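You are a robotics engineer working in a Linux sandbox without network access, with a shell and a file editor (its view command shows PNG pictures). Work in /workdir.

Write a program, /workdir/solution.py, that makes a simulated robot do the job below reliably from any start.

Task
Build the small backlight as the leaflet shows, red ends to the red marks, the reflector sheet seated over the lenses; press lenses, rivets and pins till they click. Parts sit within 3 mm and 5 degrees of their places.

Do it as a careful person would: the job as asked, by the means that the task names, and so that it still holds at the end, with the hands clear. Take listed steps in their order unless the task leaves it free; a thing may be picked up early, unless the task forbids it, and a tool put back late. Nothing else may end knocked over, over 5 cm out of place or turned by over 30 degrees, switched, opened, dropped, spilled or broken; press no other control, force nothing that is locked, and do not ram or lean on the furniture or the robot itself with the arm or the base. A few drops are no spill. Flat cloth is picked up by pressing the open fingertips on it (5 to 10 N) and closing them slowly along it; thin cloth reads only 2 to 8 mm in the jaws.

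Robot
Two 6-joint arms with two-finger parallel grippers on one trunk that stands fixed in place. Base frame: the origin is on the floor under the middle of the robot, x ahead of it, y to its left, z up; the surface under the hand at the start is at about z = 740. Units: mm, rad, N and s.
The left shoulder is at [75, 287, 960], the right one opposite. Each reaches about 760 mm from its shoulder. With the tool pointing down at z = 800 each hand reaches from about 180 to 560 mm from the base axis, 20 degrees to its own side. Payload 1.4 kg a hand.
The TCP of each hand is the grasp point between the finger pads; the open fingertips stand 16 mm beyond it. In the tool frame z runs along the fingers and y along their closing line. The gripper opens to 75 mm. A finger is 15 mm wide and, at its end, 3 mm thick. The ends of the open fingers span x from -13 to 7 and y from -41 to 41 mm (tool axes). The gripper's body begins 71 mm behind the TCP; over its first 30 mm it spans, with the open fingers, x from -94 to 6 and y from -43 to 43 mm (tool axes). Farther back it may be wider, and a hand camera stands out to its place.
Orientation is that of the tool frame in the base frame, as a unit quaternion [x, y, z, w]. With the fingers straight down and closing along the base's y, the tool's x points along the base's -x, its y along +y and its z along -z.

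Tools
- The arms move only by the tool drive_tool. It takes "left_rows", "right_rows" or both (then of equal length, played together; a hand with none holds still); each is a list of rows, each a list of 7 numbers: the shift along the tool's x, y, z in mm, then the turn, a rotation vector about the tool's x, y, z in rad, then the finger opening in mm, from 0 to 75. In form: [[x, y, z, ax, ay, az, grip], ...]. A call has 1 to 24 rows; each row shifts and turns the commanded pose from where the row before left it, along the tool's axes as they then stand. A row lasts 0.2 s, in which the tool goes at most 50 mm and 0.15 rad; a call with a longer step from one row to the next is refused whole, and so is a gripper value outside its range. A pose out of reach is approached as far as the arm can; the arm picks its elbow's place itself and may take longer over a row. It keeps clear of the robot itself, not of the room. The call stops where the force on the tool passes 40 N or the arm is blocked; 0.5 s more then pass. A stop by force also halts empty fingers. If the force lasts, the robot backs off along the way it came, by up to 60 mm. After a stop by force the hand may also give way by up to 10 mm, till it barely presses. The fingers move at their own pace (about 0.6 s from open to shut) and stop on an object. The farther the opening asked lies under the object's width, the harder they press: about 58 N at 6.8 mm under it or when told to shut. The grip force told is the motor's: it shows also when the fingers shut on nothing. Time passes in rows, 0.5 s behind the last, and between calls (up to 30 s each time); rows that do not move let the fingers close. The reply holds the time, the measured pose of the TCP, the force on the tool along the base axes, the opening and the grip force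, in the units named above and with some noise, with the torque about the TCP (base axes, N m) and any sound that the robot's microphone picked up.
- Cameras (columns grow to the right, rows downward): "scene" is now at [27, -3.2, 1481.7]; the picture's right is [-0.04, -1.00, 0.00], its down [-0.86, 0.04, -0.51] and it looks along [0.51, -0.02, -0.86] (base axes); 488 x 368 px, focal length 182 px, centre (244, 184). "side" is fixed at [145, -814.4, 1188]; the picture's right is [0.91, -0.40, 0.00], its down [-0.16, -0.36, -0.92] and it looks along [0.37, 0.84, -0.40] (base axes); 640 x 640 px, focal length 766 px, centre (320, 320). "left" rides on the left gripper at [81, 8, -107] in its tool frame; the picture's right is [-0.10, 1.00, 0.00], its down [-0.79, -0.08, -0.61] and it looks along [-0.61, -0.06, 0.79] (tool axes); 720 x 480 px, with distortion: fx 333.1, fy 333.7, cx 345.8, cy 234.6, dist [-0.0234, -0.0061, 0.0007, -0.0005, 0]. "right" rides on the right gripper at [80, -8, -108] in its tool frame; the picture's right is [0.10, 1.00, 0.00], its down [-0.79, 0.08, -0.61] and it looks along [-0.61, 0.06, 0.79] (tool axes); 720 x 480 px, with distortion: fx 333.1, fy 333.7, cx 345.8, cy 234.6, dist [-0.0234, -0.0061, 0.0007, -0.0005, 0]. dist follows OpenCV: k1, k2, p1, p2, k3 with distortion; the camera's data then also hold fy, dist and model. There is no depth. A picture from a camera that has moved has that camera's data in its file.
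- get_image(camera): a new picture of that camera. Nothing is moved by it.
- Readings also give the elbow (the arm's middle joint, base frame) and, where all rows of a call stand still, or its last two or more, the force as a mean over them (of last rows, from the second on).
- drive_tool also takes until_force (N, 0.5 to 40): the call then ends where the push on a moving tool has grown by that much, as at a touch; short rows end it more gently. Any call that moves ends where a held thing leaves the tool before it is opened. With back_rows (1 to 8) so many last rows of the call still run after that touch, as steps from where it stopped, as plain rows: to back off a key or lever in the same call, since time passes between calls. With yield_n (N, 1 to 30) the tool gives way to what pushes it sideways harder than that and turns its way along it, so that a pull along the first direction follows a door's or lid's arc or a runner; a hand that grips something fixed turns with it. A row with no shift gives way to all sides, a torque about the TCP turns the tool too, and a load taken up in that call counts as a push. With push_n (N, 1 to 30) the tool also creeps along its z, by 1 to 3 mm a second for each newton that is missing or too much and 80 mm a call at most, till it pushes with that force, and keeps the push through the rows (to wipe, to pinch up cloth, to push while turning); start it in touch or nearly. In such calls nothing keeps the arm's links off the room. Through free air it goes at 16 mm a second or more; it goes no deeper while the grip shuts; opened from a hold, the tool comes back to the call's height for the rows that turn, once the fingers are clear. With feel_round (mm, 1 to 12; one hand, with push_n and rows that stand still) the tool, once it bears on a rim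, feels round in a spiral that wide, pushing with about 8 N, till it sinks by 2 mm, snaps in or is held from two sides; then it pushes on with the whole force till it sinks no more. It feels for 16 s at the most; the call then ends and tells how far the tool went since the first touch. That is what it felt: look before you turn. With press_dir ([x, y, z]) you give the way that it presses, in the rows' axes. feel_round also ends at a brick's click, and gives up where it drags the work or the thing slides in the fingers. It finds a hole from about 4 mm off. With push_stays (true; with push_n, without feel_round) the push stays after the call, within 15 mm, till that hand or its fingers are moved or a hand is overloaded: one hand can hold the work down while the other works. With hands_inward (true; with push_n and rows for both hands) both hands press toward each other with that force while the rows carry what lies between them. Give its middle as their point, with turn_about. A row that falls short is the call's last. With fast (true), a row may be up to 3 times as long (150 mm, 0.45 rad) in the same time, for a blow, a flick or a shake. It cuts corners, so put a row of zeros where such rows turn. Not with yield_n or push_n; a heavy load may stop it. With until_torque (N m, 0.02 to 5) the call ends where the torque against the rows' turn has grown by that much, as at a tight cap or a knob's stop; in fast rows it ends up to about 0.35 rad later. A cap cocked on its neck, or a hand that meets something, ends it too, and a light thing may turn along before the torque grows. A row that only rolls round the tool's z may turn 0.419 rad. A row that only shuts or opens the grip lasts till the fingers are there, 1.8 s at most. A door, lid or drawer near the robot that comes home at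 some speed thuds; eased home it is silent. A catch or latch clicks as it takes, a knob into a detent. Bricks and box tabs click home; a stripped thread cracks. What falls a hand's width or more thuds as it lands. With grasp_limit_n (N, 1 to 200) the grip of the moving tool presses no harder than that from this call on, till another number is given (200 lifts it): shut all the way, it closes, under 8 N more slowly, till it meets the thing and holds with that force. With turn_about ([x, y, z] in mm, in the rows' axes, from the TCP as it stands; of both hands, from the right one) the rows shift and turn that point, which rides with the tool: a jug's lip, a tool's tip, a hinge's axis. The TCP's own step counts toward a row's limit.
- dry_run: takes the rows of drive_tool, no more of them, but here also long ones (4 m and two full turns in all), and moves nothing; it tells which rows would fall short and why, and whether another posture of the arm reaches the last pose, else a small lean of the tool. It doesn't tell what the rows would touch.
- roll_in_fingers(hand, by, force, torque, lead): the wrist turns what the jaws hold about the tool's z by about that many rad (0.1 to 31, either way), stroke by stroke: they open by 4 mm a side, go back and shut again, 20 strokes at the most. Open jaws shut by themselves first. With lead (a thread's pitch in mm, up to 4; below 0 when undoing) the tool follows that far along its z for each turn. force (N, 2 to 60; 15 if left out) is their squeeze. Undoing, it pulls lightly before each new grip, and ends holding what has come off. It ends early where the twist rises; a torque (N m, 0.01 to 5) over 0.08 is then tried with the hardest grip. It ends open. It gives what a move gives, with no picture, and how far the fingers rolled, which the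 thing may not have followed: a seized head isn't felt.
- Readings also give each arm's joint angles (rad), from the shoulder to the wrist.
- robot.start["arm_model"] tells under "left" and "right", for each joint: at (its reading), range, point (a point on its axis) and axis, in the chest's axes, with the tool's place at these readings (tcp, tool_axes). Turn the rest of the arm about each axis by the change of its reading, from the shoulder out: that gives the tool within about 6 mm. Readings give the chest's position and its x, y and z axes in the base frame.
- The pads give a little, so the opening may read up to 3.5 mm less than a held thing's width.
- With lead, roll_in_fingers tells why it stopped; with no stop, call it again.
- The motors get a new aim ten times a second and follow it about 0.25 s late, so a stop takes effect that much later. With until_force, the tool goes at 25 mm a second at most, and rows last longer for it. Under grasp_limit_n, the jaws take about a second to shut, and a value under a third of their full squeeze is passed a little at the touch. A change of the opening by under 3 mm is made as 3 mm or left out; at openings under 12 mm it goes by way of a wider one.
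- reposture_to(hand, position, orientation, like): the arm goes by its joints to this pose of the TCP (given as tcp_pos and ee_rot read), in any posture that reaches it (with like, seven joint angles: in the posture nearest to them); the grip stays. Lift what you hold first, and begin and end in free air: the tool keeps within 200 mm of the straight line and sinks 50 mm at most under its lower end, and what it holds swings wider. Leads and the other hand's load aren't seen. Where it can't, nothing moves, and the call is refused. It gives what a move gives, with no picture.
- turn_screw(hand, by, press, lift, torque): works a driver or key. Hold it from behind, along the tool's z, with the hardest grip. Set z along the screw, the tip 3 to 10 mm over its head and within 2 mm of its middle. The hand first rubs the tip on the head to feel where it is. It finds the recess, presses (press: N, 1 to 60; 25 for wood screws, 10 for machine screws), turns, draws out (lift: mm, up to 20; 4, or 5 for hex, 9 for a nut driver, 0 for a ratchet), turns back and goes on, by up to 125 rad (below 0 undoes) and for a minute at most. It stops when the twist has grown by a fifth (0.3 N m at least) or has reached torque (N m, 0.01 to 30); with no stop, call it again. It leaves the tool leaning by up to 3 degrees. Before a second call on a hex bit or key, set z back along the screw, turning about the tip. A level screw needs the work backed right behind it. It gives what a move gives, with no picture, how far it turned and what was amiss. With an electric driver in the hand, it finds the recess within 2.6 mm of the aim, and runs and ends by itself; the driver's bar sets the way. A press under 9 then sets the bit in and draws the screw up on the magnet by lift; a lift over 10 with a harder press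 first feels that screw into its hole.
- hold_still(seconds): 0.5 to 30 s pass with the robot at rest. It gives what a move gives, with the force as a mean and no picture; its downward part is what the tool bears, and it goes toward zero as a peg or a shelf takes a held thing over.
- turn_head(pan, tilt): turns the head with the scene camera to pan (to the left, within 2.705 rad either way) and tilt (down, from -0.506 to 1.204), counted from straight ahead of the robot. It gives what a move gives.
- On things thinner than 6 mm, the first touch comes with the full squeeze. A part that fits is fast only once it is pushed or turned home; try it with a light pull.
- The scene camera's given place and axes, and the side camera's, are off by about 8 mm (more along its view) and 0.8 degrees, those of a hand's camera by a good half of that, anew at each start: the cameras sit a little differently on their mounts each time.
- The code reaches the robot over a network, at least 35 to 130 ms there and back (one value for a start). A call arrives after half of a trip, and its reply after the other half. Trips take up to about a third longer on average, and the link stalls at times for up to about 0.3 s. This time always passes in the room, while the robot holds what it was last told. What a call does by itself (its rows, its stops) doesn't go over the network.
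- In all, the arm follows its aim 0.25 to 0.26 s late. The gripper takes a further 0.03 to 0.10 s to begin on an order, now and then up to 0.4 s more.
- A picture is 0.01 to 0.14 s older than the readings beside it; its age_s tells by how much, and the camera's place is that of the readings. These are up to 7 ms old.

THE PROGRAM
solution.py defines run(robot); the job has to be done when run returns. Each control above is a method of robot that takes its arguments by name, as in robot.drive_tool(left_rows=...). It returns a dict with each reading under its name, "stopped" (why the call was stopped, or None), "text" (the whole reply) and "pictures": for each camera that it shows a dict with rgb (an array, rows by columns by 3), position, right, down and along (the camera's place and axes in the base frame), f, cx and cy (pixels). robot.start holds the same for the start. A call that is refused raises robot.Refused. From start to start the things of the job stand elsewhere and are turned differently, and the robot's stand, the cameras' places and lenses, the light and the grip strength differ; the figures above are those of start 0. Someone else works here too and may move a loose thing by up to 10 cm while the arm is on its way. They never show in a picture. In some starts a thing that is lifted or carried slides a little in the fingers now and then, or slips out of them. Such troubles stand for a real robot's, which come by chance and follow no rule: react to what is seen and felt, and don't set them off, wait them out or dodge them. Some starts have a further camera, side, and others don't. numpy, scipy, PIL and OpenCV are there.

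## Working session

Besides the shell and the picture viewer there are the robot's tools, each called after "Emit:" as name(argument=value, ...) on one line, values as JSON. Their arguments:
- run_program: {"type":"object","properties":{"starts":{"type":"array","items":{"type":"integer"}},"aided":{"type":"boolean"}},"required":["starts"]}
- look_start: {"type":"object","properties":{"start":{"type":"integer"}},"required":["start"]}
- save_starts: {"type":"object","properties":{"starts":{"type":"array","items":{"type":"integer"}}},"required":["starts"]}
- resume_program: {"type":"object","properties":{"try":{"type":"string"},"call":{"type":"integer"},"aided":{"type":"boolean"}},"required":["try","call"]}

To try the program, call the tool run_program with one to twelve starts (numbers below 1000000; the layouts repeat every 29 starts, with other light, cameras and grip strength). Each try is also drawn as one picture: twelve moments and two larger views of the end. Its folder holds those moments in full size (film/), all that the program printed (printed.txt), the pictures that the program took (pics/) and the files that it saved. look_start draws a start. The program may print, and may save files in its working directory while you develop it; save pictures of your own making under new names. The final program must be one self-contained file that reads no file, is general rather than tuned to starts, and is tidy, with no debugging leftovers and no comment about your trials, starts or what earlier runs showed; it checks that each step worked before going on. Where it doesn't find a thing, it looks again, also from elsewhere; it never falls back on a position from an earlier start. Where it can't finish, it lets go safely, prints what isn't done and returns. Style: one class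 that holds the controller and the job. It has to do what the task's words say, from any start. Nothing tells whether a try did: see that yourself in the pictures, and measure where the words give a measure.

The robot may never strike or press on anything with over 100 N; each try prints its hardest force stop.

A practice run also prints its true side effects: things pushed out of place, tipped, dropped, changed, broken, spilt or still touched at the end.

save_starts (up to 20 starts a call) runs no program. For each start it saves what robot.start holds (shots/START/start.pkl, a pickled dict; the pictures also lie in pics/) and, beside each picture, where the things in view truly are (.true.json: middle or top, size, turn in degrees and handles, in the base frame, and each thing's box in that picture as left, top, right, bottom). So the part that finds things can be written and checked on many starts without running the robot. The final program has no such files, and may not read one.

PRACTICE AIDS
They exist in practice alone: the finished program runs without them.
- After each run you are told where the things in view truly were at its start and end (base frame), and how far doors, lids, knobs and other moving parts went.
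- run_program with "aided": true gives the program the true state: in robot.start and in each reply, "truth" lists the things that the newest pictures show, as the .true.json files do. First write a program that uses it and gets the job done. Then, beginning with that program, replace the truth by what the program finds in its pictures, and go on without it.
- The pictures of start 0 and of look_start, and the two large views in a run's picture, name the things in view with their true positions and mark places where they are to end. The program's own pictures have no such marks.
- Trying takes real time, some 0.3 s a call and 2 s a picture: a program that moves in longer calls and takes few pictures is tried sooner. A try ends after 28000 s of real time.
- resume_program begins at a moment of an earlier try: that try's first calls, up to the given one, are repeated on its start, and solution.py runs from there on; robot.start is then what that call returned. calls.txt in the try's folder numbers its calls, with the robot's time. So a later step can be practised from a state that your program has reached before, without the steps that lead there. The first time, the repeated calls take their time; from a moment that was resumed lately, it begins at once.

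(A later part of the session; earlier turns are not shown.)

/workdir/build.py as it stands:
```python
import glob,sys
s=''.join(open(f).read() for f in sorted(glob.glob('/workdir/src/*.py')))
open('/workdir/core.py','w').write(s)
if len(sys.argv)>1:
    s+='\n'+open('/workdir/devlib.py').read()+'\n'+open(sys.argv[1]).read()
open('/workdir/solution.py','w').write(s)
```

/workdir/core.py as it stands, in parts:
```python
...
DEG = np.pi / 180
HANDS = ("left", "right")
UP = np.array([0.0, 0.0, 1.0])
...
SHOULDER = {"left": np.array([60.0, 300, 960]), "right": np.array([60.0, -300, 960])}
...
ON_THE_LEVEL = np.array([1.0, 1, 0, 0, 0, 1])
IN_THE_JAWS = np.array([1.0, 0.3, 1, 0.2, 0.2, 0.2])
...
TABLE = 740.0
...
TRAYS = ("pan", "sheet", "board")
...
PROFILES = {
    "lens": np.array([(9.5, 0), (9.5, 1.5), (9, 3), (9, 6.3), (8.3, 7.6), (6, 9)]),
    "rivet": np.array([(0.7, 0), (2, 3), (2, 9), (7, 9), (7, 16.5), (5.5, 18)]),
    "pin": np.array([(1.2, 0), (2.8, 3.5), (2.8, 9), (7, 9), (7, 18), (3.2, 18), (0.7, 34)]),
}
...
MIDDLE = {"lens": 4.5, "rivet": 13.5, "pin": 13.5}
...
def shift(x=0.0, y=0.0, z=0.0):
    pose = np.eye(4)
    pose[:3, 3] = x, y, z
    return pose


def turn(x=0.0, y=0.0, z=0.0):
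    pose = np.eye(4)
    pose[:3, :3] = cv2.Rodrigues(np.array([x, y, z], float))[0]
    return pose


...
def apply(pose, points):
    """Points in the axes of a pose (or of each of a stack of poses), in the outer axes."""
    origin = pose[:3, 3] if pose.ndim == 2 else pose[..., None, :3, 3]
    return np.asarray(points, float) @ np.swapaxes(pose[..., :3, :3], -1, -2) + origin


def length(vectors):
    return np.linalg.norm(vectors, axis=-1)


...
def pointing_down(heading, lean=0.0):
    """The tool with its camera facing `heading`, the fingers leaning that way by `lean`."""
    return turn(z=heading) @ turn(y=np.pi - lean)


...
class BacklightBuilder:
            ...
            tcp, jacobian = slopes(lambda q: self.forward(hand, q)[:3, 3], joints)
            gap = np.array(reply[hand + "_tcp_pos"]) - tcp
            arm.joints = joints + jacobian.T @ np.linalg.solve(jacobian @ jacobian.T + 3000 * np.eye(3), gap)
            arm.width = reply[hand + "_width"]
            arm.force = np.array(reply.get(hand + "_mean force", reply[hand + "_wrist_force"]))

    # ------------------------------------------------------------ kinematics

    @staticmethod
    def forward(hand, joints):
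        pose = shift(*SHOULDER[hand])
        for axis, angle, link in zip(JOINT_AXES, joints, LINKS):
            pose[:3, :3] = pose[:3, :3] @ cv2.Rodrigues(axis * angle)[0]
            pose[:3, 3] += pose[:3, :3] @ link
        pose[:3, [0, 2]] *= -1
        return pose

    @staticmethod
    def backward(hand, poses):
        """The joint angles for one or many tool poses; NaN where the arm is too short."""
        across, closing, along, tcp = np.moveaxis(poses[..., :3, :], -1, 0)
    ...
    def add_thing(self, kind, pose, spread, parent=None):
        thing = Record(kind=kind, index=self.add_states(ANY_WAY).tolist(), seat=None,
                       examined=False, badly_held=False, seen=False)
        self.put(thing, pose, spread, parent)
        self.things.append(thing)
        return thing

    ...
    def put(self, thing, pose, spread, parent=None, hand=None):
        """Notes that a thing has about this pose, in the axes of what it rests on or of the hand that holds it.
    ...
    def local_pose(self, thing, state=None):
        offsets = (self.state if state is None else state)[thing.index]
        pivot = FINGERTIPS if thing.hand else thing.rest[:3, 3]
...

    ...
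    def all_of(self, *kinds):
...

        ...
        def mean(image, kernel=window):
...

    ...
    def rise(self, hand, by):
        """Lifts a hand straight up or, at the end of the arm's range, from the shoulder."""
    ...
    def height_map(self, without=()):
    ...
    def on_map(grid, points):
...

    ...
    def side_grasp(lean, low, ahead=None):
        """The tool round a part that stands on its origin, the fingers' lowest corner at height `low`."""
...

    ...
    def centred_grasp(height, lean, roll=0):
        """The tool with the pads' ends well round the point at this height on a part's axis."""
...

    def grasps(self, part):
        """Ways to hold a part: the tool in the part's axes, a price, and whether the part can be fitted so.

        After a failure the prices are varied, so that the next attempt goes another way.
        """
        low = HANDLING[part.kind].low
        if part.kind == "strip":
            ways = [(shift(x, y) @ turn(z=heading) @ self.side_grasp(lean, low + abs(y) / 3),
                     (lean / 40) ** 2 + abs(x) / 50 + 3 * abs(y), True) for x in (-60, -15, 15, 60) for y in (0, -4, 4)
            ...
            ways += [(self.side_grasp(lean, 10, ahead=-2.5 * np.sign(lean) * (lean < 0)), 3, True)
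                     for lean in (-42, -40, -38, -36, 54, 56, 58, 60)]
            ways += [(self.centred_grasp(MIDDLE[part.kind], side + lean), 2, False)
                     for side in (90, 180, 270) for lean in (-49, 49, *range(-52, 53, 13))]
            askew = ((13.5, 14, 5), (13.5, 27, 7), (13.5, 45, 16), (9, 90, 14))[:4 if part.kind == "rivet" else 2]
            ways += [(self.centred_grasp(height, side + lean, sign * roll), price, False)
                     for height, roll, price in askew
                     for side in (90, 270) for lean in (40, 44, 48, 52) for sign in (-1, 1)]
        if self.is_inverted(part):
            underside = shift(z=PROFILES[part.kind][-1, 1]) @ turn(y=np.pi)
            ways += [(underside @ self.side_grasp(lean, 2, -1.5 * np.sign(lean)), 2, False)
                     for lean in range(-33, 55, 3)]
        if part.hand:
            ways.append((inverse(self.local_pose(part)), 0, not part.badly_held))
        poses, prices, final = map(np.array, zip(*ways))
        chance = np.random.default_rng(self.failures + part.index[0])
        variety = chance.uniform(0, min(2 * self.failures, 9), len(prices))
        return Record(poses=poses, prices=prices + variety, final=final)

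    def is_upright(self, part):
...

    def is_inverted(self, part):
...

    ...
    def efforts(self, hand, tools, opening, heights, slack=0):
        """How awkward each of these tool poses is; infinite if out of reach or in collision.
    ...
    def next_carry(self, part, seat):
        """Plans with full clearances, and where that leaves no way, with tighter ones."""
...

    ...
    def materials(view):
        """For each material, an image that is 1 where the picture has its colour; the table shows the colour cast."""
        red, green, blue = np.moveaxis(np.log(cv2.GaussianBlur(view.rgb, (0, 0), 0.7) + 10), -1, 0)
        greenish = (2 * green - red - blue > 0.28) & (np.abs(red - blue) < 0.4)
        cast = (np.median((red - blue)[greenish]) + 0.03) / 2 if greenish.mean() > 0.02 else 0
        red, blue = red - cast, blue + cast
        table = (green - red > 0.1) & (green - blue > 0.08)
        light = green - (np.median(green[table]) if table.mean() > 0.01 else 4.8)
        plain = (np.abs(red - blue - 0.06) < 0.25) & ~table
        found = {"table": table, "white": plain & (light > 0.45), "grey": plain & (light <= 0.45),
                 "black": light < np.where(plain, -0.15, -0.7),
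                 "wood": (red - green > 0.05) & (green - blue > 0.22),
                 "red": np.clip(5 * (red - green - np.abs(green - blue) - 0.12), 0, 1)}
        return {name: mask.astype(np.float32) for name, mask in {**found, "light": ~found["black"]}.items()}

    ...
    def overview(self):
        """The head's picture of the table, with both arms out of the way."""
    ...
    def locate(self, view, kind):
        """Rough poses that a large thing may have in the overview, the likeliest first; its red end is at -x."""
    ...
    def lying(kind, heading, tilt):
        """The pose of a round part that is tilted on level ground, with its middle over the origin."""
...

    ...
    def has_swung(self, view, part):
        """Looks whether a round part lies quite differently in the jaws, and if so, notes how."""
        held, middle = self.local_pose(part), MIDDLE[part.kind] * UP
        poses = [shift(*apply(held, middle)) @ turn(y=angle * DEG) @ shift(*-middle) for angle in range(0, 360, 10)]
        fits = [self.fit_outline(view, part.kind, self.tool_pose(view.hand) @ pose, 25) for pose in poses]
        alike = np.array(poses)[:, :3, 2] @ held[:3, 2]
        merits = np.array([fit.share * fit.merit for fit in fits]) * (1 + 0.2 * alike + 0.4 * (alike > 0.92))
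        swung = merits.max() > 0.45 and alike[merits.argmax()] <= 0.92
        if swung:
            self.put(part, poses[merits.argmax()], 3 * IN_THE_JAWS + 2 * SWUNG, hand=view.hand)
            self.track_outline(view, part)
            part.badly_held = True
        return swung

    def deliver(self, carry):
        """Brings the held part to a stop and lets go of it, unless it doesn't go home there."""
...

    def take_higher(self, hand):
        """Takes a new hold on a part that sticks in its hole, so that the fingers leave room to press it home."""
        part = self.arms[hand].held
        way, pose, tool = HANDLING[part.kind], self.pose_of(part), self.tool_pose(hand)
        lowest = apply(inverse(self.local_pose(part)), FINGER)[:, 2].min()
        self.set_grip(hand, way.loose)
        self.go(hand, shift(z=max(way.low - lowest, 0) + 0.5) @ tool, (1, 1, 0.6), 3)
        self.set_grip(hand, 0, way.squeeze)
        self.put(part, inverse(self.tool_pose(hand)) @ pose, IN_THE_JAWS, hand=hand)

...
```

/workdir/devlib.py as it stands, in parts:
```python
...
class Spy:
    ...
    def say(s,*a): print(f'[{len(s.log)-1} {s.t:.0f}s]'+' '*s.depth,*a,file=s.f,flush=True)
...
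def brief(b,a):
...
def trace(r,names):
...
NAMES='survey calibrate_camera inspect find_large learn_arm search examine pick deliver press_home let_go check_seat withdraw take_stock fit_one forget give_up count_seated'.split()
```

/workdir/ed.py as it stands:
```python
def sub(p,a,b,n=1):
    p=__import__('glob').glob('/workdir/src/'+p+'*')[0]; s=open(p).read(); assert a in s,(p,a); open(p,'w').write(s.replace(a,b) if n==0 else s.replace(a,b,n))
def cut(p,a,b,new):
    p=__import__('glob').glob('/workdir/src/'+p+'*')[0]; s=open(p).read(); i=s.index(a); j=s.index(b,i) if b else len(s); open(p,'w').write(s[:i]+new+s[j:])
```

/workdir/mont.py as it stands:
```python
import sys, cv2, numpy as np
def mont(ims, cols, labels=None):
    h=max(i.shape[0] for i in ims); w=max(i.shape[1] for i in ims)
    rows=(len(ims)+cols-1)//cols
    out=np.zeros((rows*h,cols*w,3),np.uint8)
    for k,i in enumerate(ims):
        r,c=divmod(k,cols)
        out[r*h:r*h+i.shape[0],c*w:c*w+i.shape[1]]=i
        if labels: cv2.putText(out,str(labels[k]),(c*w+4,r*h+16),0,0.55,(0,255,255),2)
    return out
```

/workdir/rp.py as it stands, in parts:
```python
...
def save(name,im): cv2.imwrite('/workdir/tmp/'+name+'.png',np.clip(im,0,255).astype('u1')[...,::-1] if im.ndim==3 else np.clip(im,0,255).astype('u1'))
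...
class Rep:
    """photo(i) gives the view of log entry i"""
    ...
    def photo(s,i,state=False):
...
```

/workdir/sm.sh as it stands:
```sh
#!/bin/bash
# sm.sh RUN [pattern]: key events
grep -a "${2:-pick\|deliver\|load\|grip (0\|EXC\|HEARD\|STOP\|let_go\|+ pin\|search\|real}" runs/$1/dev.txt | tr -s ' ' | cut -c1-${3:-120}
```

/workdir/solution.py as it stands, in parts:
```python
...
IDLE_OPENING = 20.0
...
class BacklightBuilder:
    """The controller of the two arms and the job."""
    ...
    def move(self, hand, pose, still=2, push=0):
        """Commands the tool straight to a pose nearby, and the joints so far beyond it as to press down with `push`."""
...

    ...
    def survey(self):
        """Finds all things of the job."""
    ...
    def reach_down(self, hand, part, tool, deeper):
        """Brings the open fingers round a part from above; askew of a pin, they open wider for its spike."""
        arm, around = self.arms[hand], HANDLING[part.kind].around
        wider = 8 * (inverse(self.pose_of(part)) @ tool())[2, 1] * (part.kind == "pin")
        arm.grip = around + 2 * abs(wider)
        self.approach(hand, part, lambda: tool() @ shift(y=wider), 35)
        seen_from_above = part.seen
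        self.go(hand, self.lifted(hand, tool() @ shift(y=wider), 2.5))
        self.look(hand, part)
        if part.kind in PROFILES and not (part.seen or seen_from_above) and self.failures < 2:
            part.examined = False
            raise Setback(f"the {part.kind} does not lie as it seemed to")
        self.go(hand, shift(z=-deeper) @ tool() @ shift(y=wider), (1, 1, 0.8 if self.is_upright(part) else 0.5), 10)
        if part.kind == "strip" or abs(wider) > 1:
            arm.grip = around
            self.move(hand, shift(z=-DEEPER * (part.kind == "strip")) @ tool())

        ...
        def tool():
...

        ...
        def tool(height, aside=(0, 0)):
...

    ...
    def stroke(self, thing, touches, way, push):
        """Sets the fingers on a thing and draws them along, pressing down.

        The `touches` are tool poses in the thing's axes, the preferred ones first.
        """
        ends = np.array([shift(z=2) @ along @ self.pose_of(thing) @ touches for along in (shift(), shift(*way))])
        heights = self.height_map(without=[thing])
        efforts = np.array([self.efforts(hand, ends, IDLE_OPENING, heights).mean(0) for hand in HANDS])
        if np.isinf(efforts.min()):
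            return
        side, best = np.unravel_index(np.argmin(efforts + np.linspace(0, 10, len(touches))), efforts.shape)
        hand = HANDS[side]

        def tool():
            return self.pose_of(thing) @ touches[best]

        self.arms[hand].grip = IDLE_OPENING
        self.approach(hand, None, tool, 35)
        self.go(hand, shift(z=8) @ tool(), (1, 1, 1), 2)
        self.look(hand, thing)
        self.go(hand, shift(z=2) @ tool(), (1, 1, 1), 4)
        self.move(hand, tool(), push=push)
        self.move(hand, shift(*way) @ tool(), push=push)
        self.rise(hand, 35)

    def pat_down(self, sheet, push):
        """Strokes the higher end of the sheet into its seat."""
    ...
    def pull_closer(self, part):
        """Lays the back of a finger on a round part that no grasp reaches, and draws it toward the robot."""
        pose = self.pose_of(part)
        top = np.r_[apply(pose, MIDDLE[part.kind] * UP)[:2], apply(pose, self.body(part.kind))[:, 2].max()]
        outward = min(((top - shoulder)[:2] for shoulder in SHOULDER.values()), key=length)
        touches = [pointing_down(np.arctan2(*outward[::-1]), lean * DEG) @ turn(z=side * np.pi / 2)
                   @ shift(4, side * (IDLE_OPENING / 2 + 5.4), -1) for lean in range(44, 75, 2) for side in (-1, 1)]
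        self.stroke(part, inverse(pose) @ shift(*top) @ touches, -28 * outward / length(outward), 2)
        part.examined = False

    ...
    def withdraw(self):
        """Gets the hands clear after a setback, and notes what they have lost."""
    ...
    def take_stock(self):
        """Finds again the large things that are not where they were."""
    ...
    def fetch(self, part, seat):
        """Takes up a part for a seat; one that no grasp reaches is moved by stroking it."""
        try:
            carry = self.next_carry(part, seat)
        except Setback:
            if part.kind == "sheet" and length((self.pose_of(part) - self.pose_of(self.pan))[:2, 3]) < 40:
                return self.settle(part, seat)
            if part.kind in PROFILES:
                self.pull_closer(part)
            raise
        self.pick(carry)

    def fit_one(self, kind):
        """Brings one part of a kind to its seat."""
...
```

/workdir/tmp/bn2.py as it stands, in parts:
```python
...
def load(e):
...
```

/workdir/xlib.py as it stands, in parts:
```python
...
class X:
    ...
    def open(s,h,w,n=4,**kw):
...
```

View /workdir/tmp/m2.png

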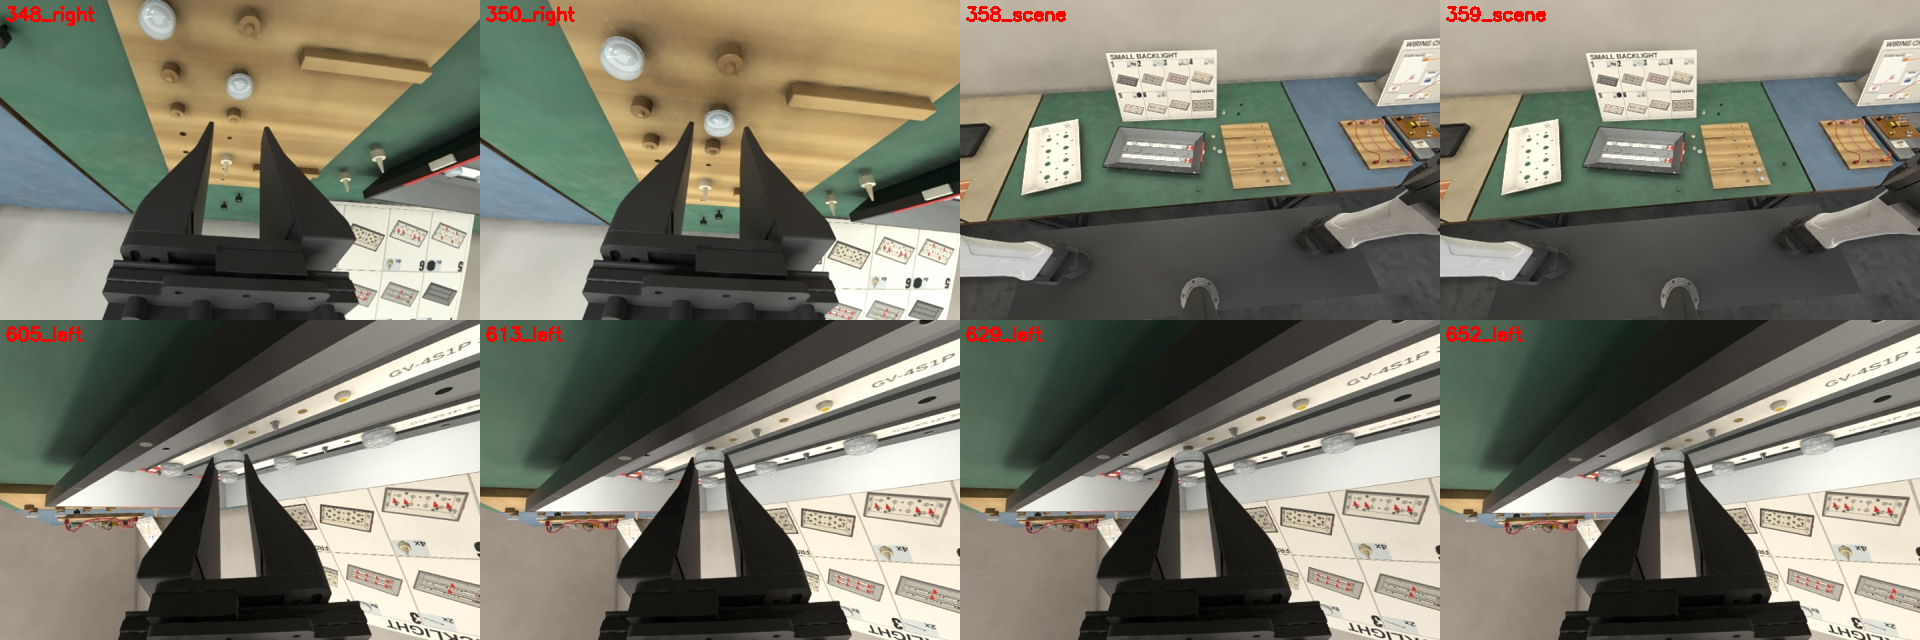

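View /workdir/tmp/m3.png

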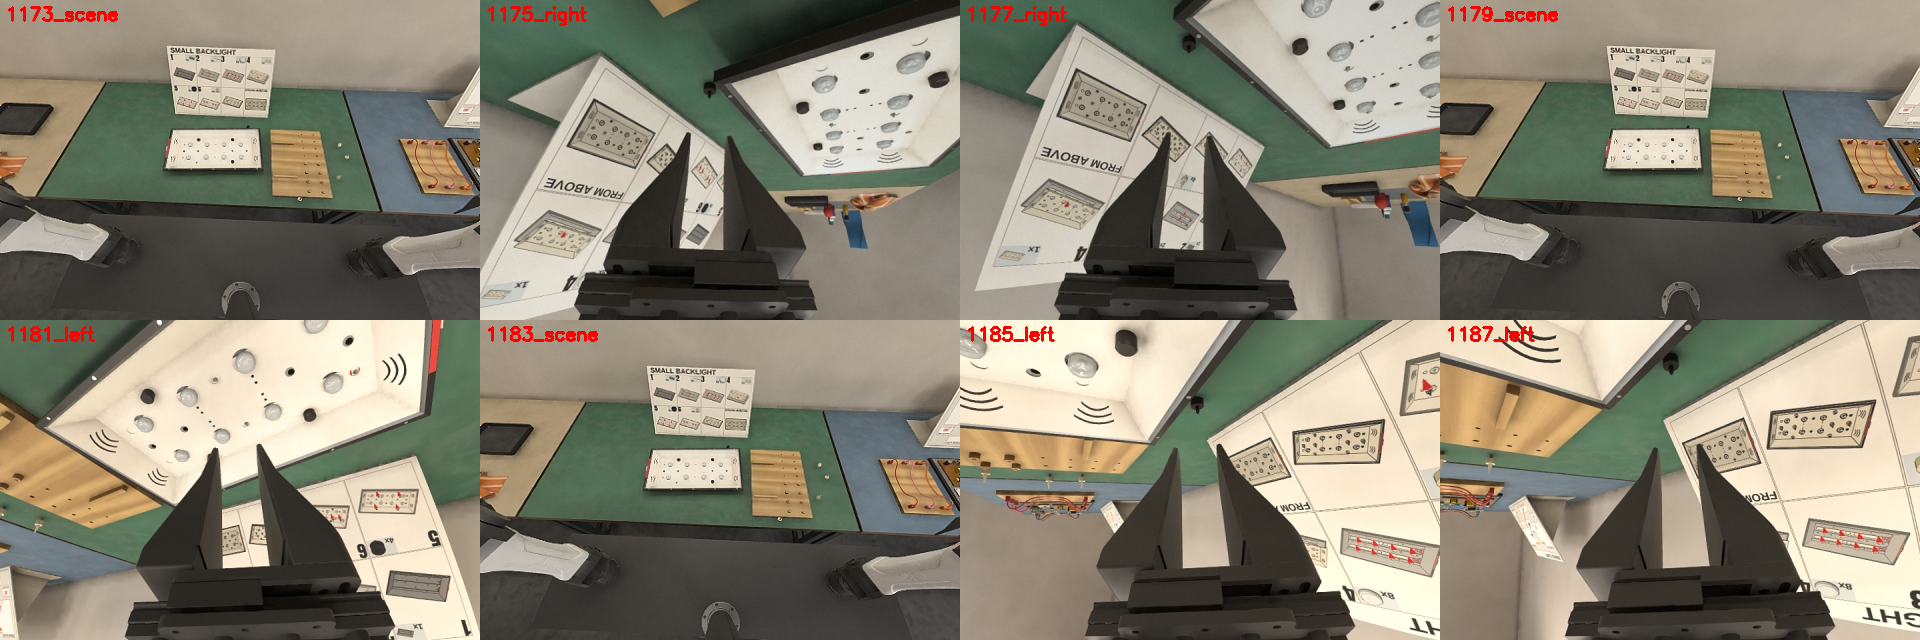

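```bash
cd /workdir && python3 - <<'E'
import glob,cv2,numpy as np,json,os
P='/workdir/runs/058_start1012/pics/'
ims=[]
for k in ['376_right','378_right','390_right','408_right','446_left','448_left','455_left','467_left','484_left','526_left','539_left','613_left']:
    im=cv2.imread(P+k+'.png')[90:330,200:520]; im=cv2.resize(im,None,fx=1.5,fy=1.5); j=json.load(open(P+k+'.json'))
    cv2.putText(im,k+str(j['position']),(5,20),0,0.55,(0,0,255),2); ims.append(im)
cv2.imwrite('/workdir/tmp/m.png',np.vstack([np.hstack(ims[i:i+4]) for i in range(0,12,4)]))
im=cv2.imread('/workdir/runs/058_start1022/pics/004_scene.png'); print(im[140,340],im[90,120],im[115,120],im[140,80])
E
sed -n '425,445p' runs/058_start1012/calls.txt | tr '\n' ';'; ls -d runs/05[02]_start{374,345}; ./sm.sh 052_start374 "pick.*lens" 150 | tail -12
```

```text
[136 171 134] [125 158 123] [254 251 254] [255 255 255]
425 721.5 s drive_tool;426 722.5 s drive_tool;427 723.5 s drive_tool;428 724.4 s drive_tool;429 725.4 s drive_tool;430 726.6 s drive_tool;431 727.8 s drive_tool;432 728.9 s drive_tool;433 730.1 s drive_tool;434 731.3 s drive_tool;435 732.2 s drive_tool;436 733.2 s drive_tool;437 734.4 s drive_tool;438 735.6 s drive_tool;439 736.8 s drive_tool;440 736.8 s get_image;441 738.2 s drive_tool;442 739.2 s drive_tool;443 740.4 s drive_tool;444 741.3 s drive_tool;445 742.3 s drive_tool;runs/050_start345
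runs/052_start374
[188 387s] pick left lens#14[ 309.6 -286.6 761. ]y-0t0 cost2.3 lean40 -> (35.0, -34.0, 11.0)
[202 409s] pick left lens#14[501. 151.4 751. ]y59t0 cost0.3 lean20 -> (35.0, -34.0, 11.0)
[222 432s] pick left lens#16[ 351.5 -286.9 761. ]y-0t0 cost3.4 lean44 -> (103.0, -34.0, 11.0)
[237 456s] pick left lens#16[514. 218.1 751. ]y59t0 cost0.3 lean20 -> (103.0, -34.0, 11.0)
[258 481s] pick right lens#19[ 393.2 -336.8 761. ]y-0t0 cost0.3 lean16 -> (-103.0, 34.0, 11.0)
[273 507s] pick left lens#19[474.9 15.7 751. ]y49t0 cost0.3 lean20 -> (-103.0, 34.0, 11.0)
[300 545s] pick right lens#18[ 393.4 -286.9 761. ]y-0t0 cost0.9 lean24 -> (-35.0, 34.0, 11.0)
[316 572s] pick left lens#18[475.1 15.9 751. ]y29t0 cost0.3 lean20 -> (-35.0, 34.0, 11.0)
[336 603s] pick right lens#17[ 351.3 -336.8 761. ]y-0t0 cost2.2 lean40 -> (35.0, 34.0, 11.0)
[352 630s] pick left lens#17[487.7 82.4 751. ]y79t0 cost0.2 lean16 -> (35.0, 34.0, 11.0)
[374 663s] pick left lens#15[ 309.4 -336.6 761. ]y-0t0 cost8.7 lean48 -> (103.0, 34.0, 11.0)
[389 688s] pick left lens#15[514. 217.8 751. ]y129t0 cost0.1 lean12 -> (103.0, 34.0, 11.0)
```

View /workdir/tmp/m.png

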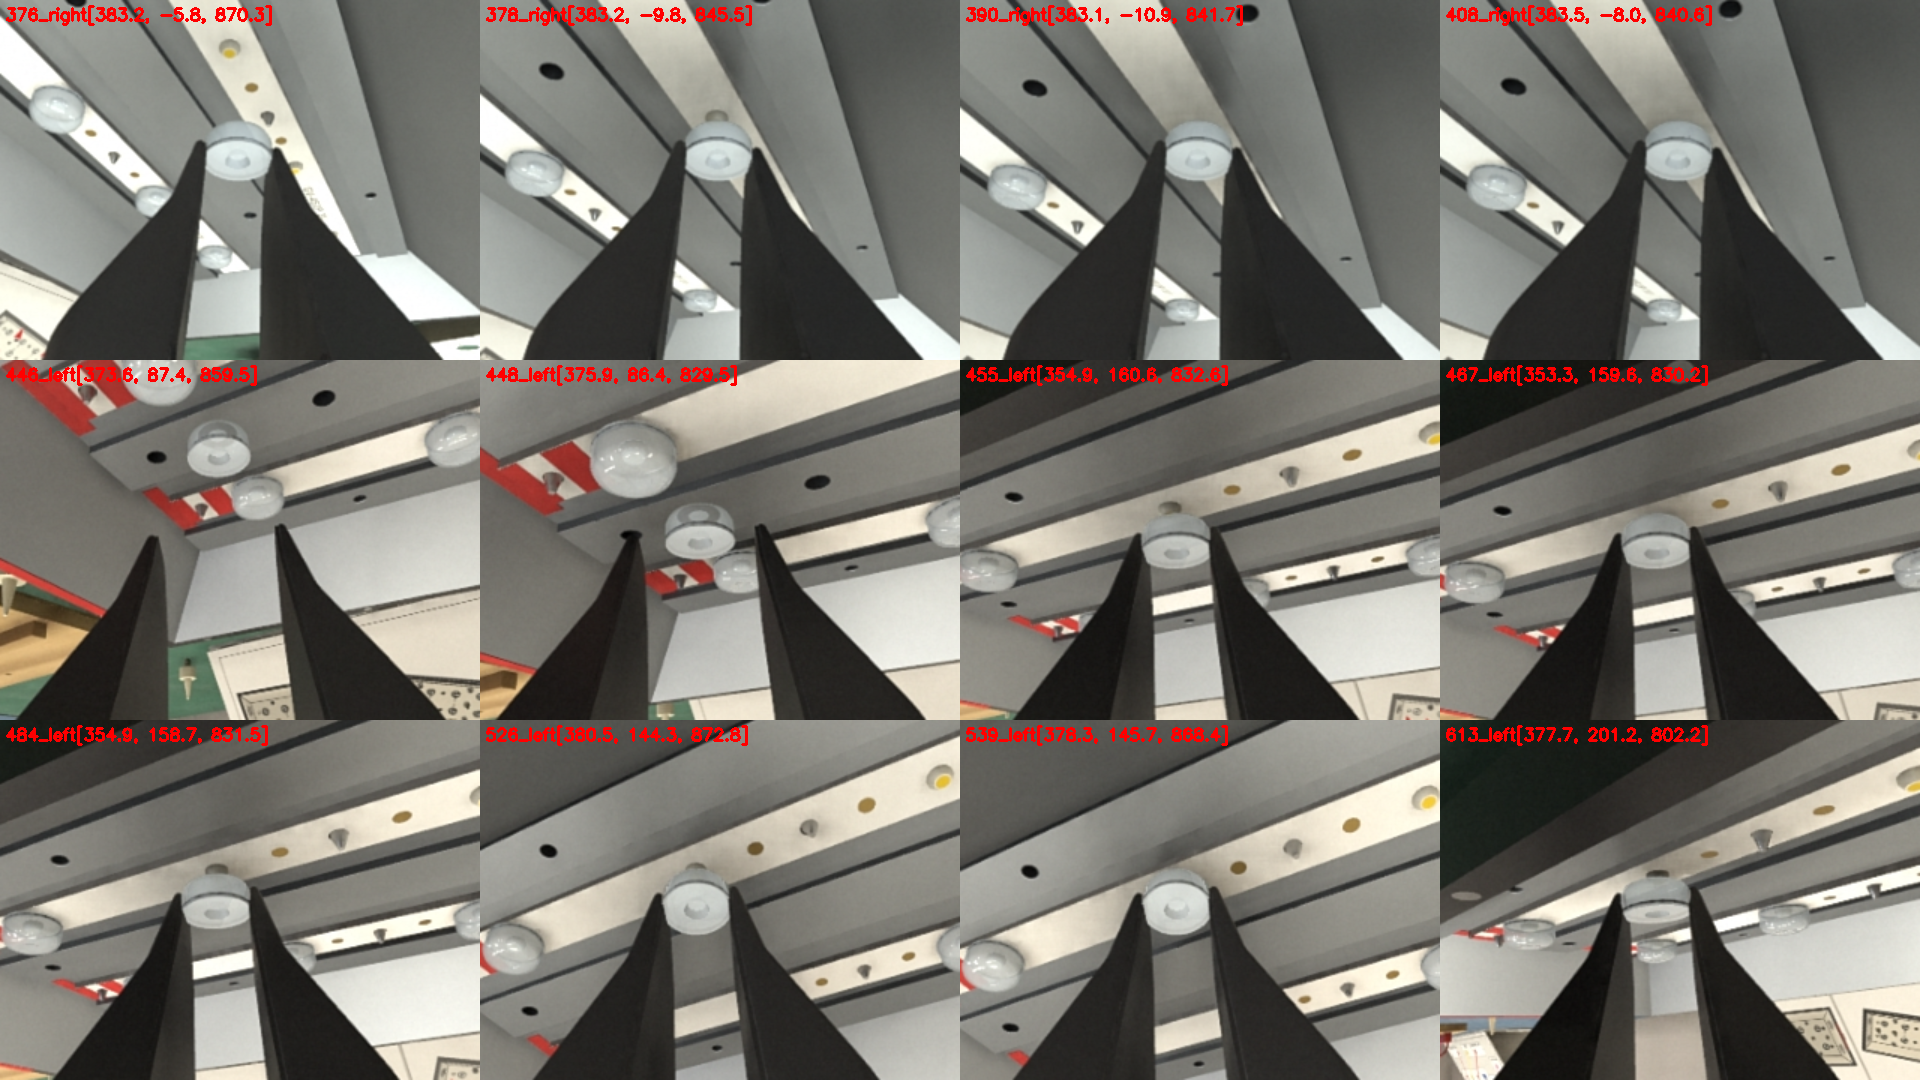

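```bash
cd /workdir && cat > tmp/e66.py <<'E'
from ed import *
sub('50_','''        light = green - (np.median(green[table]) if table.mean() > 0.01 else 4.8)
''','''        light = green - (np.median(green[table]) if table.mean() > 0.01 else 4.8)
        bright = (light > 0.45) | (green > np.log(250))
''')
sub('50_','"white": plain & (light > 0.45), "grey": plain & (light <= 0.45),','"white": plain & bright, "grey": plain & ~bright,')
sub('45_','''        if self.is_inverted(part):
            underside''','''        elif part.kind == "lens" and not self.is_upright(part):
            ways += [(self.centred_grasp(MIDDLE["lens"], side + lean), 2, False)
                     for side in (90, 270) for lean in range(-56, 57, 4)]
        if self.is_inverted(part):
            underside''')
sub('60_','''                part.badly_held = True
                self.failures += 1
                return self.rise(hand, 35)
''','''                return self.take_back(hand)
''')
sub('60_','''    def take_higher(self, hand):''','''    def take_back(self, hand):
        """Lifts a part that did not go home; a lens that doesn't with two holds in a row is taken to be upside down."""
        part = self.arms[hand].held
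        part.badly_held, part.refusals = True, part.refusals + 1
        self.failures += 1
        if part.kind == "lens" and part.refusals % 2 == 0:
            self.put(part, self.local_pose(part) @ self.turned_over("lens"), IN_THE_JAWS, hand=hand)
        self.rise(hand, 35)

    def take_higher(self, hand):''')
sub('20_','examined=False, badly_held=False, seen=False)','examined=False, badly_held=False, seen=False, refusals=0)')
sub('45_','''            underside = shift(z=PROFILES[part.kind][-1, 1]) @ turn(y=np.pi)
            ways += [(underside @ self.side_grasp''','''            ways += [(self.turned_over(part.kind) @ self.side_grasp''')
sub('45_','''    def grasps(self, part):''','''    @staticmethod
    def turned_over(kind):
        return shift(z=PROFILES[kind][-1, 1]) @ turn(y=np.pi)

    def grasps(self, part):''')
E
PYTHONPATH=. python3 tmp/e66.py; grep -n -A8 "def upgrade" devlib.py | head -14
cat > tmp/a69.py <<'E'
from rp import *
import json,time
R=Rep('050_start319'); b=R.b
def pic(p):
    j=json.load(open(p+'.json')); j['rgb']=cv2.imread(p+'.png')[...,::-1]; return j
v=R.photo(R.pics[-1],True)
r=[p for p in b.all_of('rivet')][0]; seat=r.seat; r.seat=None
b.put(r,shift(638,-3,TABLE)@b.lying('rivet',0,180),ON_THE_LEVEL)
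H=b.height_map(without=[r]); print('fix',[int(b.on_map(b.fixtures,np.array([x,-3.]))) for x in range(620,720,10)], [int(b.on_map(H,np.array([x,-3.]))) for x in range(590,640,10)])
top=np.array([638,-3,758.])
for h in HANDS:
    out=(top-SHOULDER[h])[:2]; a=np.arctan2(*out[::-1])
    for dh in (-40,-20,0,20,40):
        T=np.array([shift(*top)@pointing_down(a+dh*DEG,l*DEG)@turn(z=s*np.pi/2)@shift(4,s*15.4,-1) for l in range(44,75,2) for s in (-1,1)])
        e=[b.efforts(h,shift(*w)@T,20,H) for w in ([0,0,2],[*(-28*out/length(out)),2],[0,-28,2])]
        G=np.array([shift(638,-3,TABLE)@turn(z=a+dh*DEG)@b.side_grasp(l,z,0) for z in (2,10.5) for l in range(20,65,2)])
        g=b.efforts(h,G,26,H,1).reshape(2,-1)
        print(h,dh,[np.isfinite(e[0]+k).sum() for k in e],np.isfinite(g).sum(1))
r.seat=seat; b.put(r,shift(*seat),ON_THE_LEVEL,b.pan)
# inverted lens
R=Rep('052_start374'); b=R.b; v=R.photo(min(k for k in R.pics if k>=317),True)
l=[p for p in b.all_of('lens') if p.parent is b.pan][0]; seat=(-35.0,34.0,11.0)
b.put(l,l.rest@b.turned_over('lens'),ON_THE_LEVEL,b.pan)
for k in range(4):
    t=time.time(); c=b.next_carry(l,seat); print(brief(b,c),c.stop.tipped,c.end[2,2].round(2),round(time.time()-t))
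    b.put(l,c.end,ON_THE_LEVEL,c.stop.parent)
    if c.stop.seat: break
    if not b.is_upright(l): b.put(l,shift(*apply(c.end,4.5*UP)[:2],TABLE)@b.lying('lens',np.arctan2(c.end[1,2],c.end[0,2])/DEG,90),ON_THE_LEVEL)
b.make_room_for=lambda h:None; b.head_error=np.eye(4)
R.get_image=lambda camera:{'pictures':{'scene':pic('runs/058_start1022/pics/004_scene')}}
v=b.overview(); print({k:[p[:2,3] for p in b.locate(v,k)] for k in TRAYS})
E
time PYTHONPATH=.:$PYTHONPATH python3 tmp/a69.py
```

```text
30:def upgrade(b):
31-    for a in b.arms.values():
32-        if len(a.index)==28: a.index=np.r_[a.index,b.add_states([1e-9])]
33-def restore(r,run,i):
34-    L=load_log(run)
35-    while L[i][3] is None: i-=1
36-    b=r.b=BacklightBuilder.__new__(BacklightBuilder); b.__dict__.update(pickle.loads(zlib.decompress(L[i][3]))); b.robot=r; upgrade(b); b.read(r.hold_still(seconds=.5))
37-    for h in HANDS: b.arms[h].command=b.forward(h,b.arms[h].joints); b.arms[h].lag=np.eye(4)
38-    return b
fix [740, 740, 740, 740, 740, 740, 740, 740, 740, 772] [778, 740, 740, 740, 740]
left -40 [np.int64(0), np.int64(0), np.int64(0)] [0 0]
left -20 [np.int64(0), np.int64(0), np.int64(0)] [0 3]
left 0 [np.int64(0), np.int64(0), np.int64(0)] [0 4]
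left 20 [np.int64(1), np.int64(0), np.int64(1)] [0 3]
left 40 [np.int64(0), np.int64(0), np.int64(0)] [0 0]
right -40 [np.int64(0), np.int64(0), np.int64(0)] [0 3]
right -20 [np.int64(1), np.int64(0), np.int64(1)] [3 5]
right 0 [np.int64(0), np.int64(0), np.int64(0)] [2 8]
right 20 [np.int64(0), np.int64(0), np.int64(0)] [1 6]
right 40 [np.int64(10), np.int64(0), np.int64(7)] [0 3]
left lens#18[475.1  15.9 760. ]y-151t180 cost41.2 lean129 -> [279. 261. 750.] 1 -0.14 8
left lens#18[279.  260.5 749.5]y90t90 cost25.4 lean58 -> [ 329. -169.  752.] 0 1.0 3
left lens#18[ 329. -169.  752.]y-60t0 cost0.5 lean24 -> (-35.0, 34.0, 11.0) 0 1.0 0
{'pan': [array([515., 287.])], 'sheet': [array([495., 703.]), array([931., 471.]), array([895., 275.])], 'board': [array([491., -53.])]}
real	0m13.764s
user	0m13.443s
sys	0m0.435s
```

```bash
cd /workdir && cat > tmp/e67.py <<'E'
from ed import *
cut('60_','    def take_back(','    def take_higher(','')
sub('60_','''                return self.take_back(hand)
''','''                part.badly_held, part.refusals = True, part.refusals + 1
                self.failures += 1
                return self.rise(hand, 35)
''')
sub('60_','''        """Takes up a part for a seat; one that no grasp reaches is moved by stroking it."""
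''','''        """Takes up a part for a seat; one that no grasp reaches is moved by stroking it.

        A lens that has not gone home with two holds in a row is taken to lie upside down.
        """
        if part.kind == "lens" and part.refusals >= 2:
            self.put(part, self.local_pose(part) @ self.turned_over("lens"), ON_THE_LEVEL, part.parent)
            part.refusals = 0
''')
sub('45_','''            ways += [(self.turned_over(part.kind) @ self.side_grasp(lean, 2, -1.5 * np.sign(lean)), 2, False)
                     for lean in range(-33, 55, 3)]''','''            ways += [(self.turned_over(part.kind) @ self.side_grasp(lean, 2, -1.5 * np.sign(lean)), 2, False)
                     for lean in range(-33, 55, 3)]
            ways += [(self.turned_over(part.kind) @ self.side_grasp(lean, 4.5, 0), 14, False)
                     for lean in range(22, 57, 2)]''')
sub('60_','''        """Sets the fingers on a thing and draws them along, pressing down.
''','''        """Sets the fingers on a thing and draws them along, pressing down; tells whether a hand could.
''')
sub('60_','''        if np.isinf(efforts.min()):
            return
''','''        if np.isinf(efforts.min()):
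            return False
''')
sub('60_','''        self.move(hand, shift(*way) @ tool(), push=push)
        self.rise(hand, 35)
''','''        self.move(hand, shift(*way) @ tool(), push=push)
        self.rise(hand, 35)
        return True
''')
cut('60_','''        touches = [pointing_down(np.arctan2(*outward''','''        part.examined = False

    def count_seated''','''        heading = np.arctan2(outward[1], outward[0])
        for swerve in np.array([0, 40, -40]) * DEG:
            touches = [pointing_down(heading + swerve, lean * DEG) @ turn(z=side * np.pi / 2)
                       @ shift(4, side * (IDLE_OPENING / 2 + 5.4), -1) for lean in range(44, 75, 2) for side in (-1, 1)]
            if self.stroke(part, inverse(pose) @ shift(*top) @ touches, -28 * turn(z=heading + 1.5 * swerve)[:2, 0], 2):
                break
''')
E
PYTHONPATH=. python3 tmp/e67.py
cat > tmp/t_flip.py <<'E'
def run(robot):
    r=Spy(robot); trace(r,NAMES)
    b=r.b=BacklightBuilder(r)
    def fit(kind,n):
        for k in range(n):
            try:
                if b.failures: b.withdraw(); b.take_stock()
                b.fit_one(kind); print('seated',kind); b.failures=0; break
            except Setback as e: print('Setback',e); b.failures+=1; b.setbacks+=1
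    try:
        b.survey(); fit('strip',2); fit('strip',2)
        f=b.press_home; n=[0]
        def press_home(hand,tool):
            n[0]+=1
            if n[0]==1: b.arms[hand].held.refusals=1; return False
            b.arms[hand].held.refusals=1
            if n[0]>3: raise KeyboardInterrupt
            return f(hand,tool)
        b.press_home=press_home
        fit('lens',4)
    except KeyboardInterrupt: print('dev stop')
    except Exception: r.say(traceback.format_exc()); print(traceback.format_exc())
    r.save()
E
cat > tmp/a70.py <<'E'
from rp import *
import time
R=Rep('050_start319'); b=R.b
v=R.photo(R.pics[-1],True)
r=[p for p in b.all_of('rivet')][0]; seat=r.seat; r.seat=None
b.put(r,shift(638,-3,TABLE)@b.lying('rivet',0,180),ON_THE_LEVEL)
t=time.time()
try: print(brief(b,b.next_carry(r,seat)),time.time()-t)
except Setback as e: print(e)
class Done(Exception): pass
def approach(hand,t,tool,above): print(hand,tool()[:3,3],np.degrees(np.arccos(-tool()[2,2]))); raise Done
b.approach=approach
try: b.pull_closer(r); print('none')
except Done: pass
E
PYTHONPATH=.:$PYTHONPATH python3 tmp/a70.py; python3 build.py; awk 'length>120' solution.py; python3 build.py tmp/t_flip.py
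```

```text
right rivet#22[638.  -3. 758.]y180t180 cost51.6 lean135 -> [ 338. -360.  751.] 6.23185133934021
right [637.15   5.29 771.59] 58.00000000000001
```

Emit:
run_program(starts=[1012,1022], aided=true)

```text
start 1012: the program ran to its end; ended at 435 s after 224 calls; force stops 0; side effects: none; picture: runs/059_start1012/film.png
truly, at the start (base frame, mm): small backlight pan middle [493.0, 115.0, 759.0], turned 79.0 degrees; short backlight strip middle [454.0, -181.0, 765.0], turned 0.0 degrees; short backlight strip middle [453.0, -231.0, 765.0], turned 0.0 degrees; small reflector sheet middle [518.0, 521.0, 753.0], turned 12.0 degrees; clip-on lens middle [308.0, -287.0, 765.0], turned -90.0 degrees; clip-on lens middle [350.0, -287.0, 765.0], turned -90.0 degrees; clip-on lens middle [392.0, -287.0, 765.0], turned -90.0 degrees; clip-on lens middle [434.0, -288.0, 765.0], turned -90.0 degrees; clip-on lens middle [308.0, -337.0, 765.0], turned -90.0 degrees; clip-on lens middle [350.0, -337.0, 765.0], turned -90.0 degrees; clip-on lens middle [392.0, -337.0, 765.0], turned -90.0 degrees; clip-on lens middle [434.0, -338.0, 765.0], turned -90.0 degrees; push rivet middle [377.0, -452.0, 749.0], turned 157.0 degrees; push rivet middle [293.0, -30.0, 749.0], turned 4.0 degrees; push rivet middle [752.0, -277.0, 749.0], turned 48.0 degrees; push rivet middle [690.0, -252.0, 749.0], turned 96.0 degrees
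truly, at the end (base frame, mm): small backlight pan middle [493.0, 115.0, 759.0], turned 79.0 degrees; short backlight strip middle [527.0, 110.0, 751.0], turned 79.0 degrees; short backlight strip middle [460.0, 123.0, 751.0], turned 79.0 degrees; small reflector sheet middle [518.0, 521.0, 753.0], turned 12.0 degrees; clip-on lens middle [308.0, -287.0, 765.0], turned -90.0 degrees; clip-on lens middle [350.0, -287.0, 765.0], turned -90.0 degrees; clip-on lens middle [392.0, -287.0, 765.0], turned -90.0 degrees; clip-on lens middle [507.0, 8.0, 755.0], turned -51.0 degrees; clip-on lens middle [308.0, -337.0, 765.0], turned -90.0 degrees; clip-on lens middle [350.0, -337.0, 765.0], turned -90.0 degrees; clip-on lens middle [392.0, -337.0, 765.0], turned -90.0 degrees; clip-on lens middle [282.0, 249.0, 744.0], turned 63.0 degrees; push rivet middle [377.0, -452.0, 749.0], turned 157.0 degrees; push rivet middle [752.0, -277.0, 749.0], turned 48.0 degrees; push rivet middle [693.0, -341.0, 747.0], turned -177.0 degrees; support pin middle [518.0, -288.0, 761.0], turned -105.0 degrees
seated strip
seated strip
Setback the lens did not come into the jaws
seated lens

start 1022: the program ran to its end; ended at 454 s after 236 calls; force stops 0; side effects: none; picture: runs/059_start1022/film.png
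truly, at the start (base frame, mm): small backlight pan middle [523.0, 289.0, 759.0], turned -89.0 degrees; short backlight strip middle [505.0, 27.0, 765.0], turned 0.0 degrees; short backlight strip middle [505.0, -23.0, 765.0], turned 0.0 degrees; small reflector sheet middle [506.0, 698.0, 753.0], turned -67.0 degrees; clip-on lens middle [360.0, -80.0, 765.0], turned -90.0 degrees; clip-on lens middle [402.0, -80.0, 765.0], turned -90.0 degrees; clip-on lens middle [444.0, -80.0, 765.0], turned -90.0 degrees; clip-on lens middle [486.0, -80.0, 765.0], turned -90.0 degrees; clip-on lens middle [360.0, -130.0, 765.0], turned -90.0 degrees; clip-on lens middle [402.0, -130.0, 765.0], turned -90.0 degrees; clip-on lens middle [444.0, -130.0, 765.0], turned -90.0 degrees; clip-on lens middle [486.0, -130.0, 765.0], turned -90.0 degrees; push rivet middle [456.0, -219.0, 749.0], turned -152.0 degrees; push rivet middle [762.0, -116.0, 749.0], turned 11.0 degrees; push rivet middle [661.0, 273.0, 749.0], turned -129.0 degrees; push rivet middle [532.0, 73.0, 749.0], turned 114.0 degrees
truly, at the end (base frame, mm): small backlight pan middle [523.0, 289.0, 759.0], turned -89.0 degrees; short backlight strip middle [557.0, 287.0, 751.0], turned -89.0 degrees; short backlight strip middle [488.0, 287.0, 751.0], turned -90.0 degrees; small reflector sheet middle [506.0, 698.0, 753.0], turned -67.0 degrees; clip-on lens middle [507.0, 190.0, 754.0], turned -39.0 degrees; clip-on lens middle [402.0, -80.0, 765.0], turned -90.0 degrees; clip-on lens middle [558.0, 184.0, 764.0], turned -50.0 degrees; clip-on lens middle [486.0, -80.0, 765.0], turned -90.0 degrees; clip-on lens middle [559.0, 184.0, 755.0], turned -56.0 degrees; clip-on lens middle [402.0, -130.0, 765.0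], turned -90.0 degrees; clip-on lens middle [444.0, -130.0, 765.0], turned -90.0 degrees; clip-on lens middle [486.0, -130.0, 765.0], turned -90.0 degrees; push rivet middle [456.0, -219.0, 749.0], turned -152.0 degrees; push rivet middle [762.0, -116.0, 749.0], turned 11.0 degrees; push rivet middle [661.0, 273.0, 749.0], turned -129.0 degrees; push rivet middle [532.0, 73.0, 749.0], turned 114.0 degrees
seated strip
seated strip
Setback no hand can bring a lens to its place
Setback stopped in row 5 (left hand): the held thing left the tool; the commanded pose is now the measured one
seated lens
```

```bash
cd /workdir && python3 build.py; for s in 1012 1022; do grep -e "pick.*lens" -e "deliver.*lens" -e EXC -e press_home -e "grip (0" -e real runs/059_start$s/dev.txt | cut -c1-140; done
```

```text
[78 192s]     grip (0, 30) 16.9 [ 444.9 -180.8  764.4]
[87 207s]   press_home right 
[106 243s]     grip (0, 30) 16.9 [ 442.4 -231.5  763.3]
[111 251s]   press_home right 
[122 271s]  pick right lens#21[ 434.  -337.7  761. ]y-0t0 cost0.6 lean24 -> (-103.0, -34.0, 11.0)
[129 284s]     grip (0, 50) 17.6 [ 435.5 -338.3  762.7]
[130 286s]  deliver right lens#21[ 434.3 -339.4  799.6]y-1t0 cost6.8 lean24 -> [-103.    0.   11.]
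[137 296s]  pick left lens#21[474.5  15.  751. ]y49t0 cost0.5 lean24 -> (-103.0, -34.0, 11.0)
[149 317s]     grip (0, 50) 17.5 [477.8  13.9 754.6]
[150 318s]  deliver left lens#21[475.1  15.2 789.5]y50t0 cost0.2 lean24 -> (-103.0, -34.0, 11.0)
[155 324s]  deliver left lens#21[507.5   8.9 789.8]y49t0 cost7.7 lean24 -> [-103.    0.   11.]
[162 332s]  pick left lens#21[474.5  15.3 760. ]y-131t180 cost55.0 lean129 -> [281. 263. 750.]
[169 346s]     grip (0, 50) 16.9 [476.1  15.1 756.2]
[171 347s]  deliver left lens#21[476.3  18.9 798.4]y-131t180 cost50.5 lean129 -> [281. 263. 750.]
[178 362s]  pick left lens#21[281.  262.5 749.5]y90t90 cost36.1 lean66 -> [316.  18. 750.]
[184 371s]     grip (0, 50) 0.0 [284.1 260.9 749.1]
[185 372s]   EXC RuntimeError('the lens did not come into the jaws')
[189 380s]  pick right lens#20[ 434.1 -287.2  761. ]y-0t0 cost1.3 lean20 -> (-103.0, -34.0, 11.0)
[195 391s]     grip (0, 50) 17.8 [ 435.7 -287.7  762.2]
[196 393s]  deliver right lens#20[ 434.5 -287.8  800. ]y-0t0 cost9.3 lean20 -> [-103.    0.   11.]
[203 403s]  pick left lens#20[473.7  16.  751. ]y39t0 cost1.1 lean20 -> (-103.0, -34.0, 11.0)
[211 420s]     grip (0, 50) 17.3 [476.   15.9 754. ]
[212 421s]  deliver left lens#20[473.6  16.3 790. ]y39t0 cost2.2 lean20 -> (-103.0, -34.0, 11.0)
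[216 424s]   press_home left 
[224 435s] real 625 cpu 83
[81 215s]     grip (0, 30) 17.2 [494.9  27.2 762.4]
[87 225s]   press_home left 
[106 252s]     grip (0, 30) 17.2 [496.1 -22.3 764.4]
[112 263s]   press_home left 
[119 273s]  pick left lens#14[362.2 -79.  761. ]y-0t0 cost0.3 lean20 -> (103.0, 34.0, 11.0)
[125 283s]     grip (0, 50) 17.8 [363.9 -81.6 762.9]
[126 285s]  deliver left lens#14[361.1 -77.3 799.7]y-0t0 cost6.5 lean20 -> [103.   0.  11.]
[133 295s]  pick left lens#14[525.6 185.7 751. ]y31t0 cost0.3 lean20 -> (103.0, 34.0, 11.0)
[139 301s]     grip (0, 50) 17.5 [528.9 183.9 754.7]
[140 303s]  deliver left lens#14[527.9 183.7 789.1]y31t0 cost0.1 lean20 -> (103.0, 34.0, 11.0)
[145 309s]  deliver left lens#14[557.6 185.6 790.9]y40t0 cost7.5 lean20 -> [103.   0.  11.]
[163 345s]  EXC RuntimeError('no hand can bring a lens to its place')
[165 349s]  pick left lens#15[ 362.2 -128.9  761. ]y0t0 cost1.0 lean20 -> (103.0, 34.0, 11.0)
[173 365s]     grip (0, 50) 17.5 [ 363.7 -131.   763.1]
[174 367s]  deliver left lens#15[ 361.8 -127.   798.8]y0t0 cost7.2 lean20 -> [103.   0.  11.]
[181 376s]  pick left lens#15[525.7 185.8 751. ]y41t0 cost0.9 lean20 -> (103.0, 34.0, 11.0)
[187 383s]     grip (0, 50) 17.5 [529.1 183.1 754.5]
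[188 385s]  deliver left lens#15[525.9 183.8 790.7]y41t0 cost0.2 lean20 -> (103.0, 34.0, 11.0)
[191 389s]   EXC RuntimeError('stopped in row 5 (left hand): the held thing left the tool; the commanded pose is now the measured one')
[196 397s]  pick left lens#18[446.  -78.8 761. ]y0t0 cost1.3 lean24 -> (103.0, 34.0, 11.0)
[205 414s]     grip (0, 50) 17.8 [448.1 -80.9 762.6]
[206 416s]  deliver left lens#18[445.5 -79.7 800.6]y0t0 cost10.1 lean24 -> [103.   0.  11.]
[213 426s]  pick left lens#18[525.7 185.9 751. ]y31t0 cost1.2 lean24 -> (103.0, 34.0, 11.0)
[222 436s]     grip (0, 50) 17.8 [530.5 184.5 755.1]
[223 438s]  deliver left lens#18[529.1 186.1 788.4]y30t0 cost2.8 lean24 -> (103.0, 34.0, 11.0)
[227 442s]   press_home left 
[236 454s] real 677 cpu 101
```

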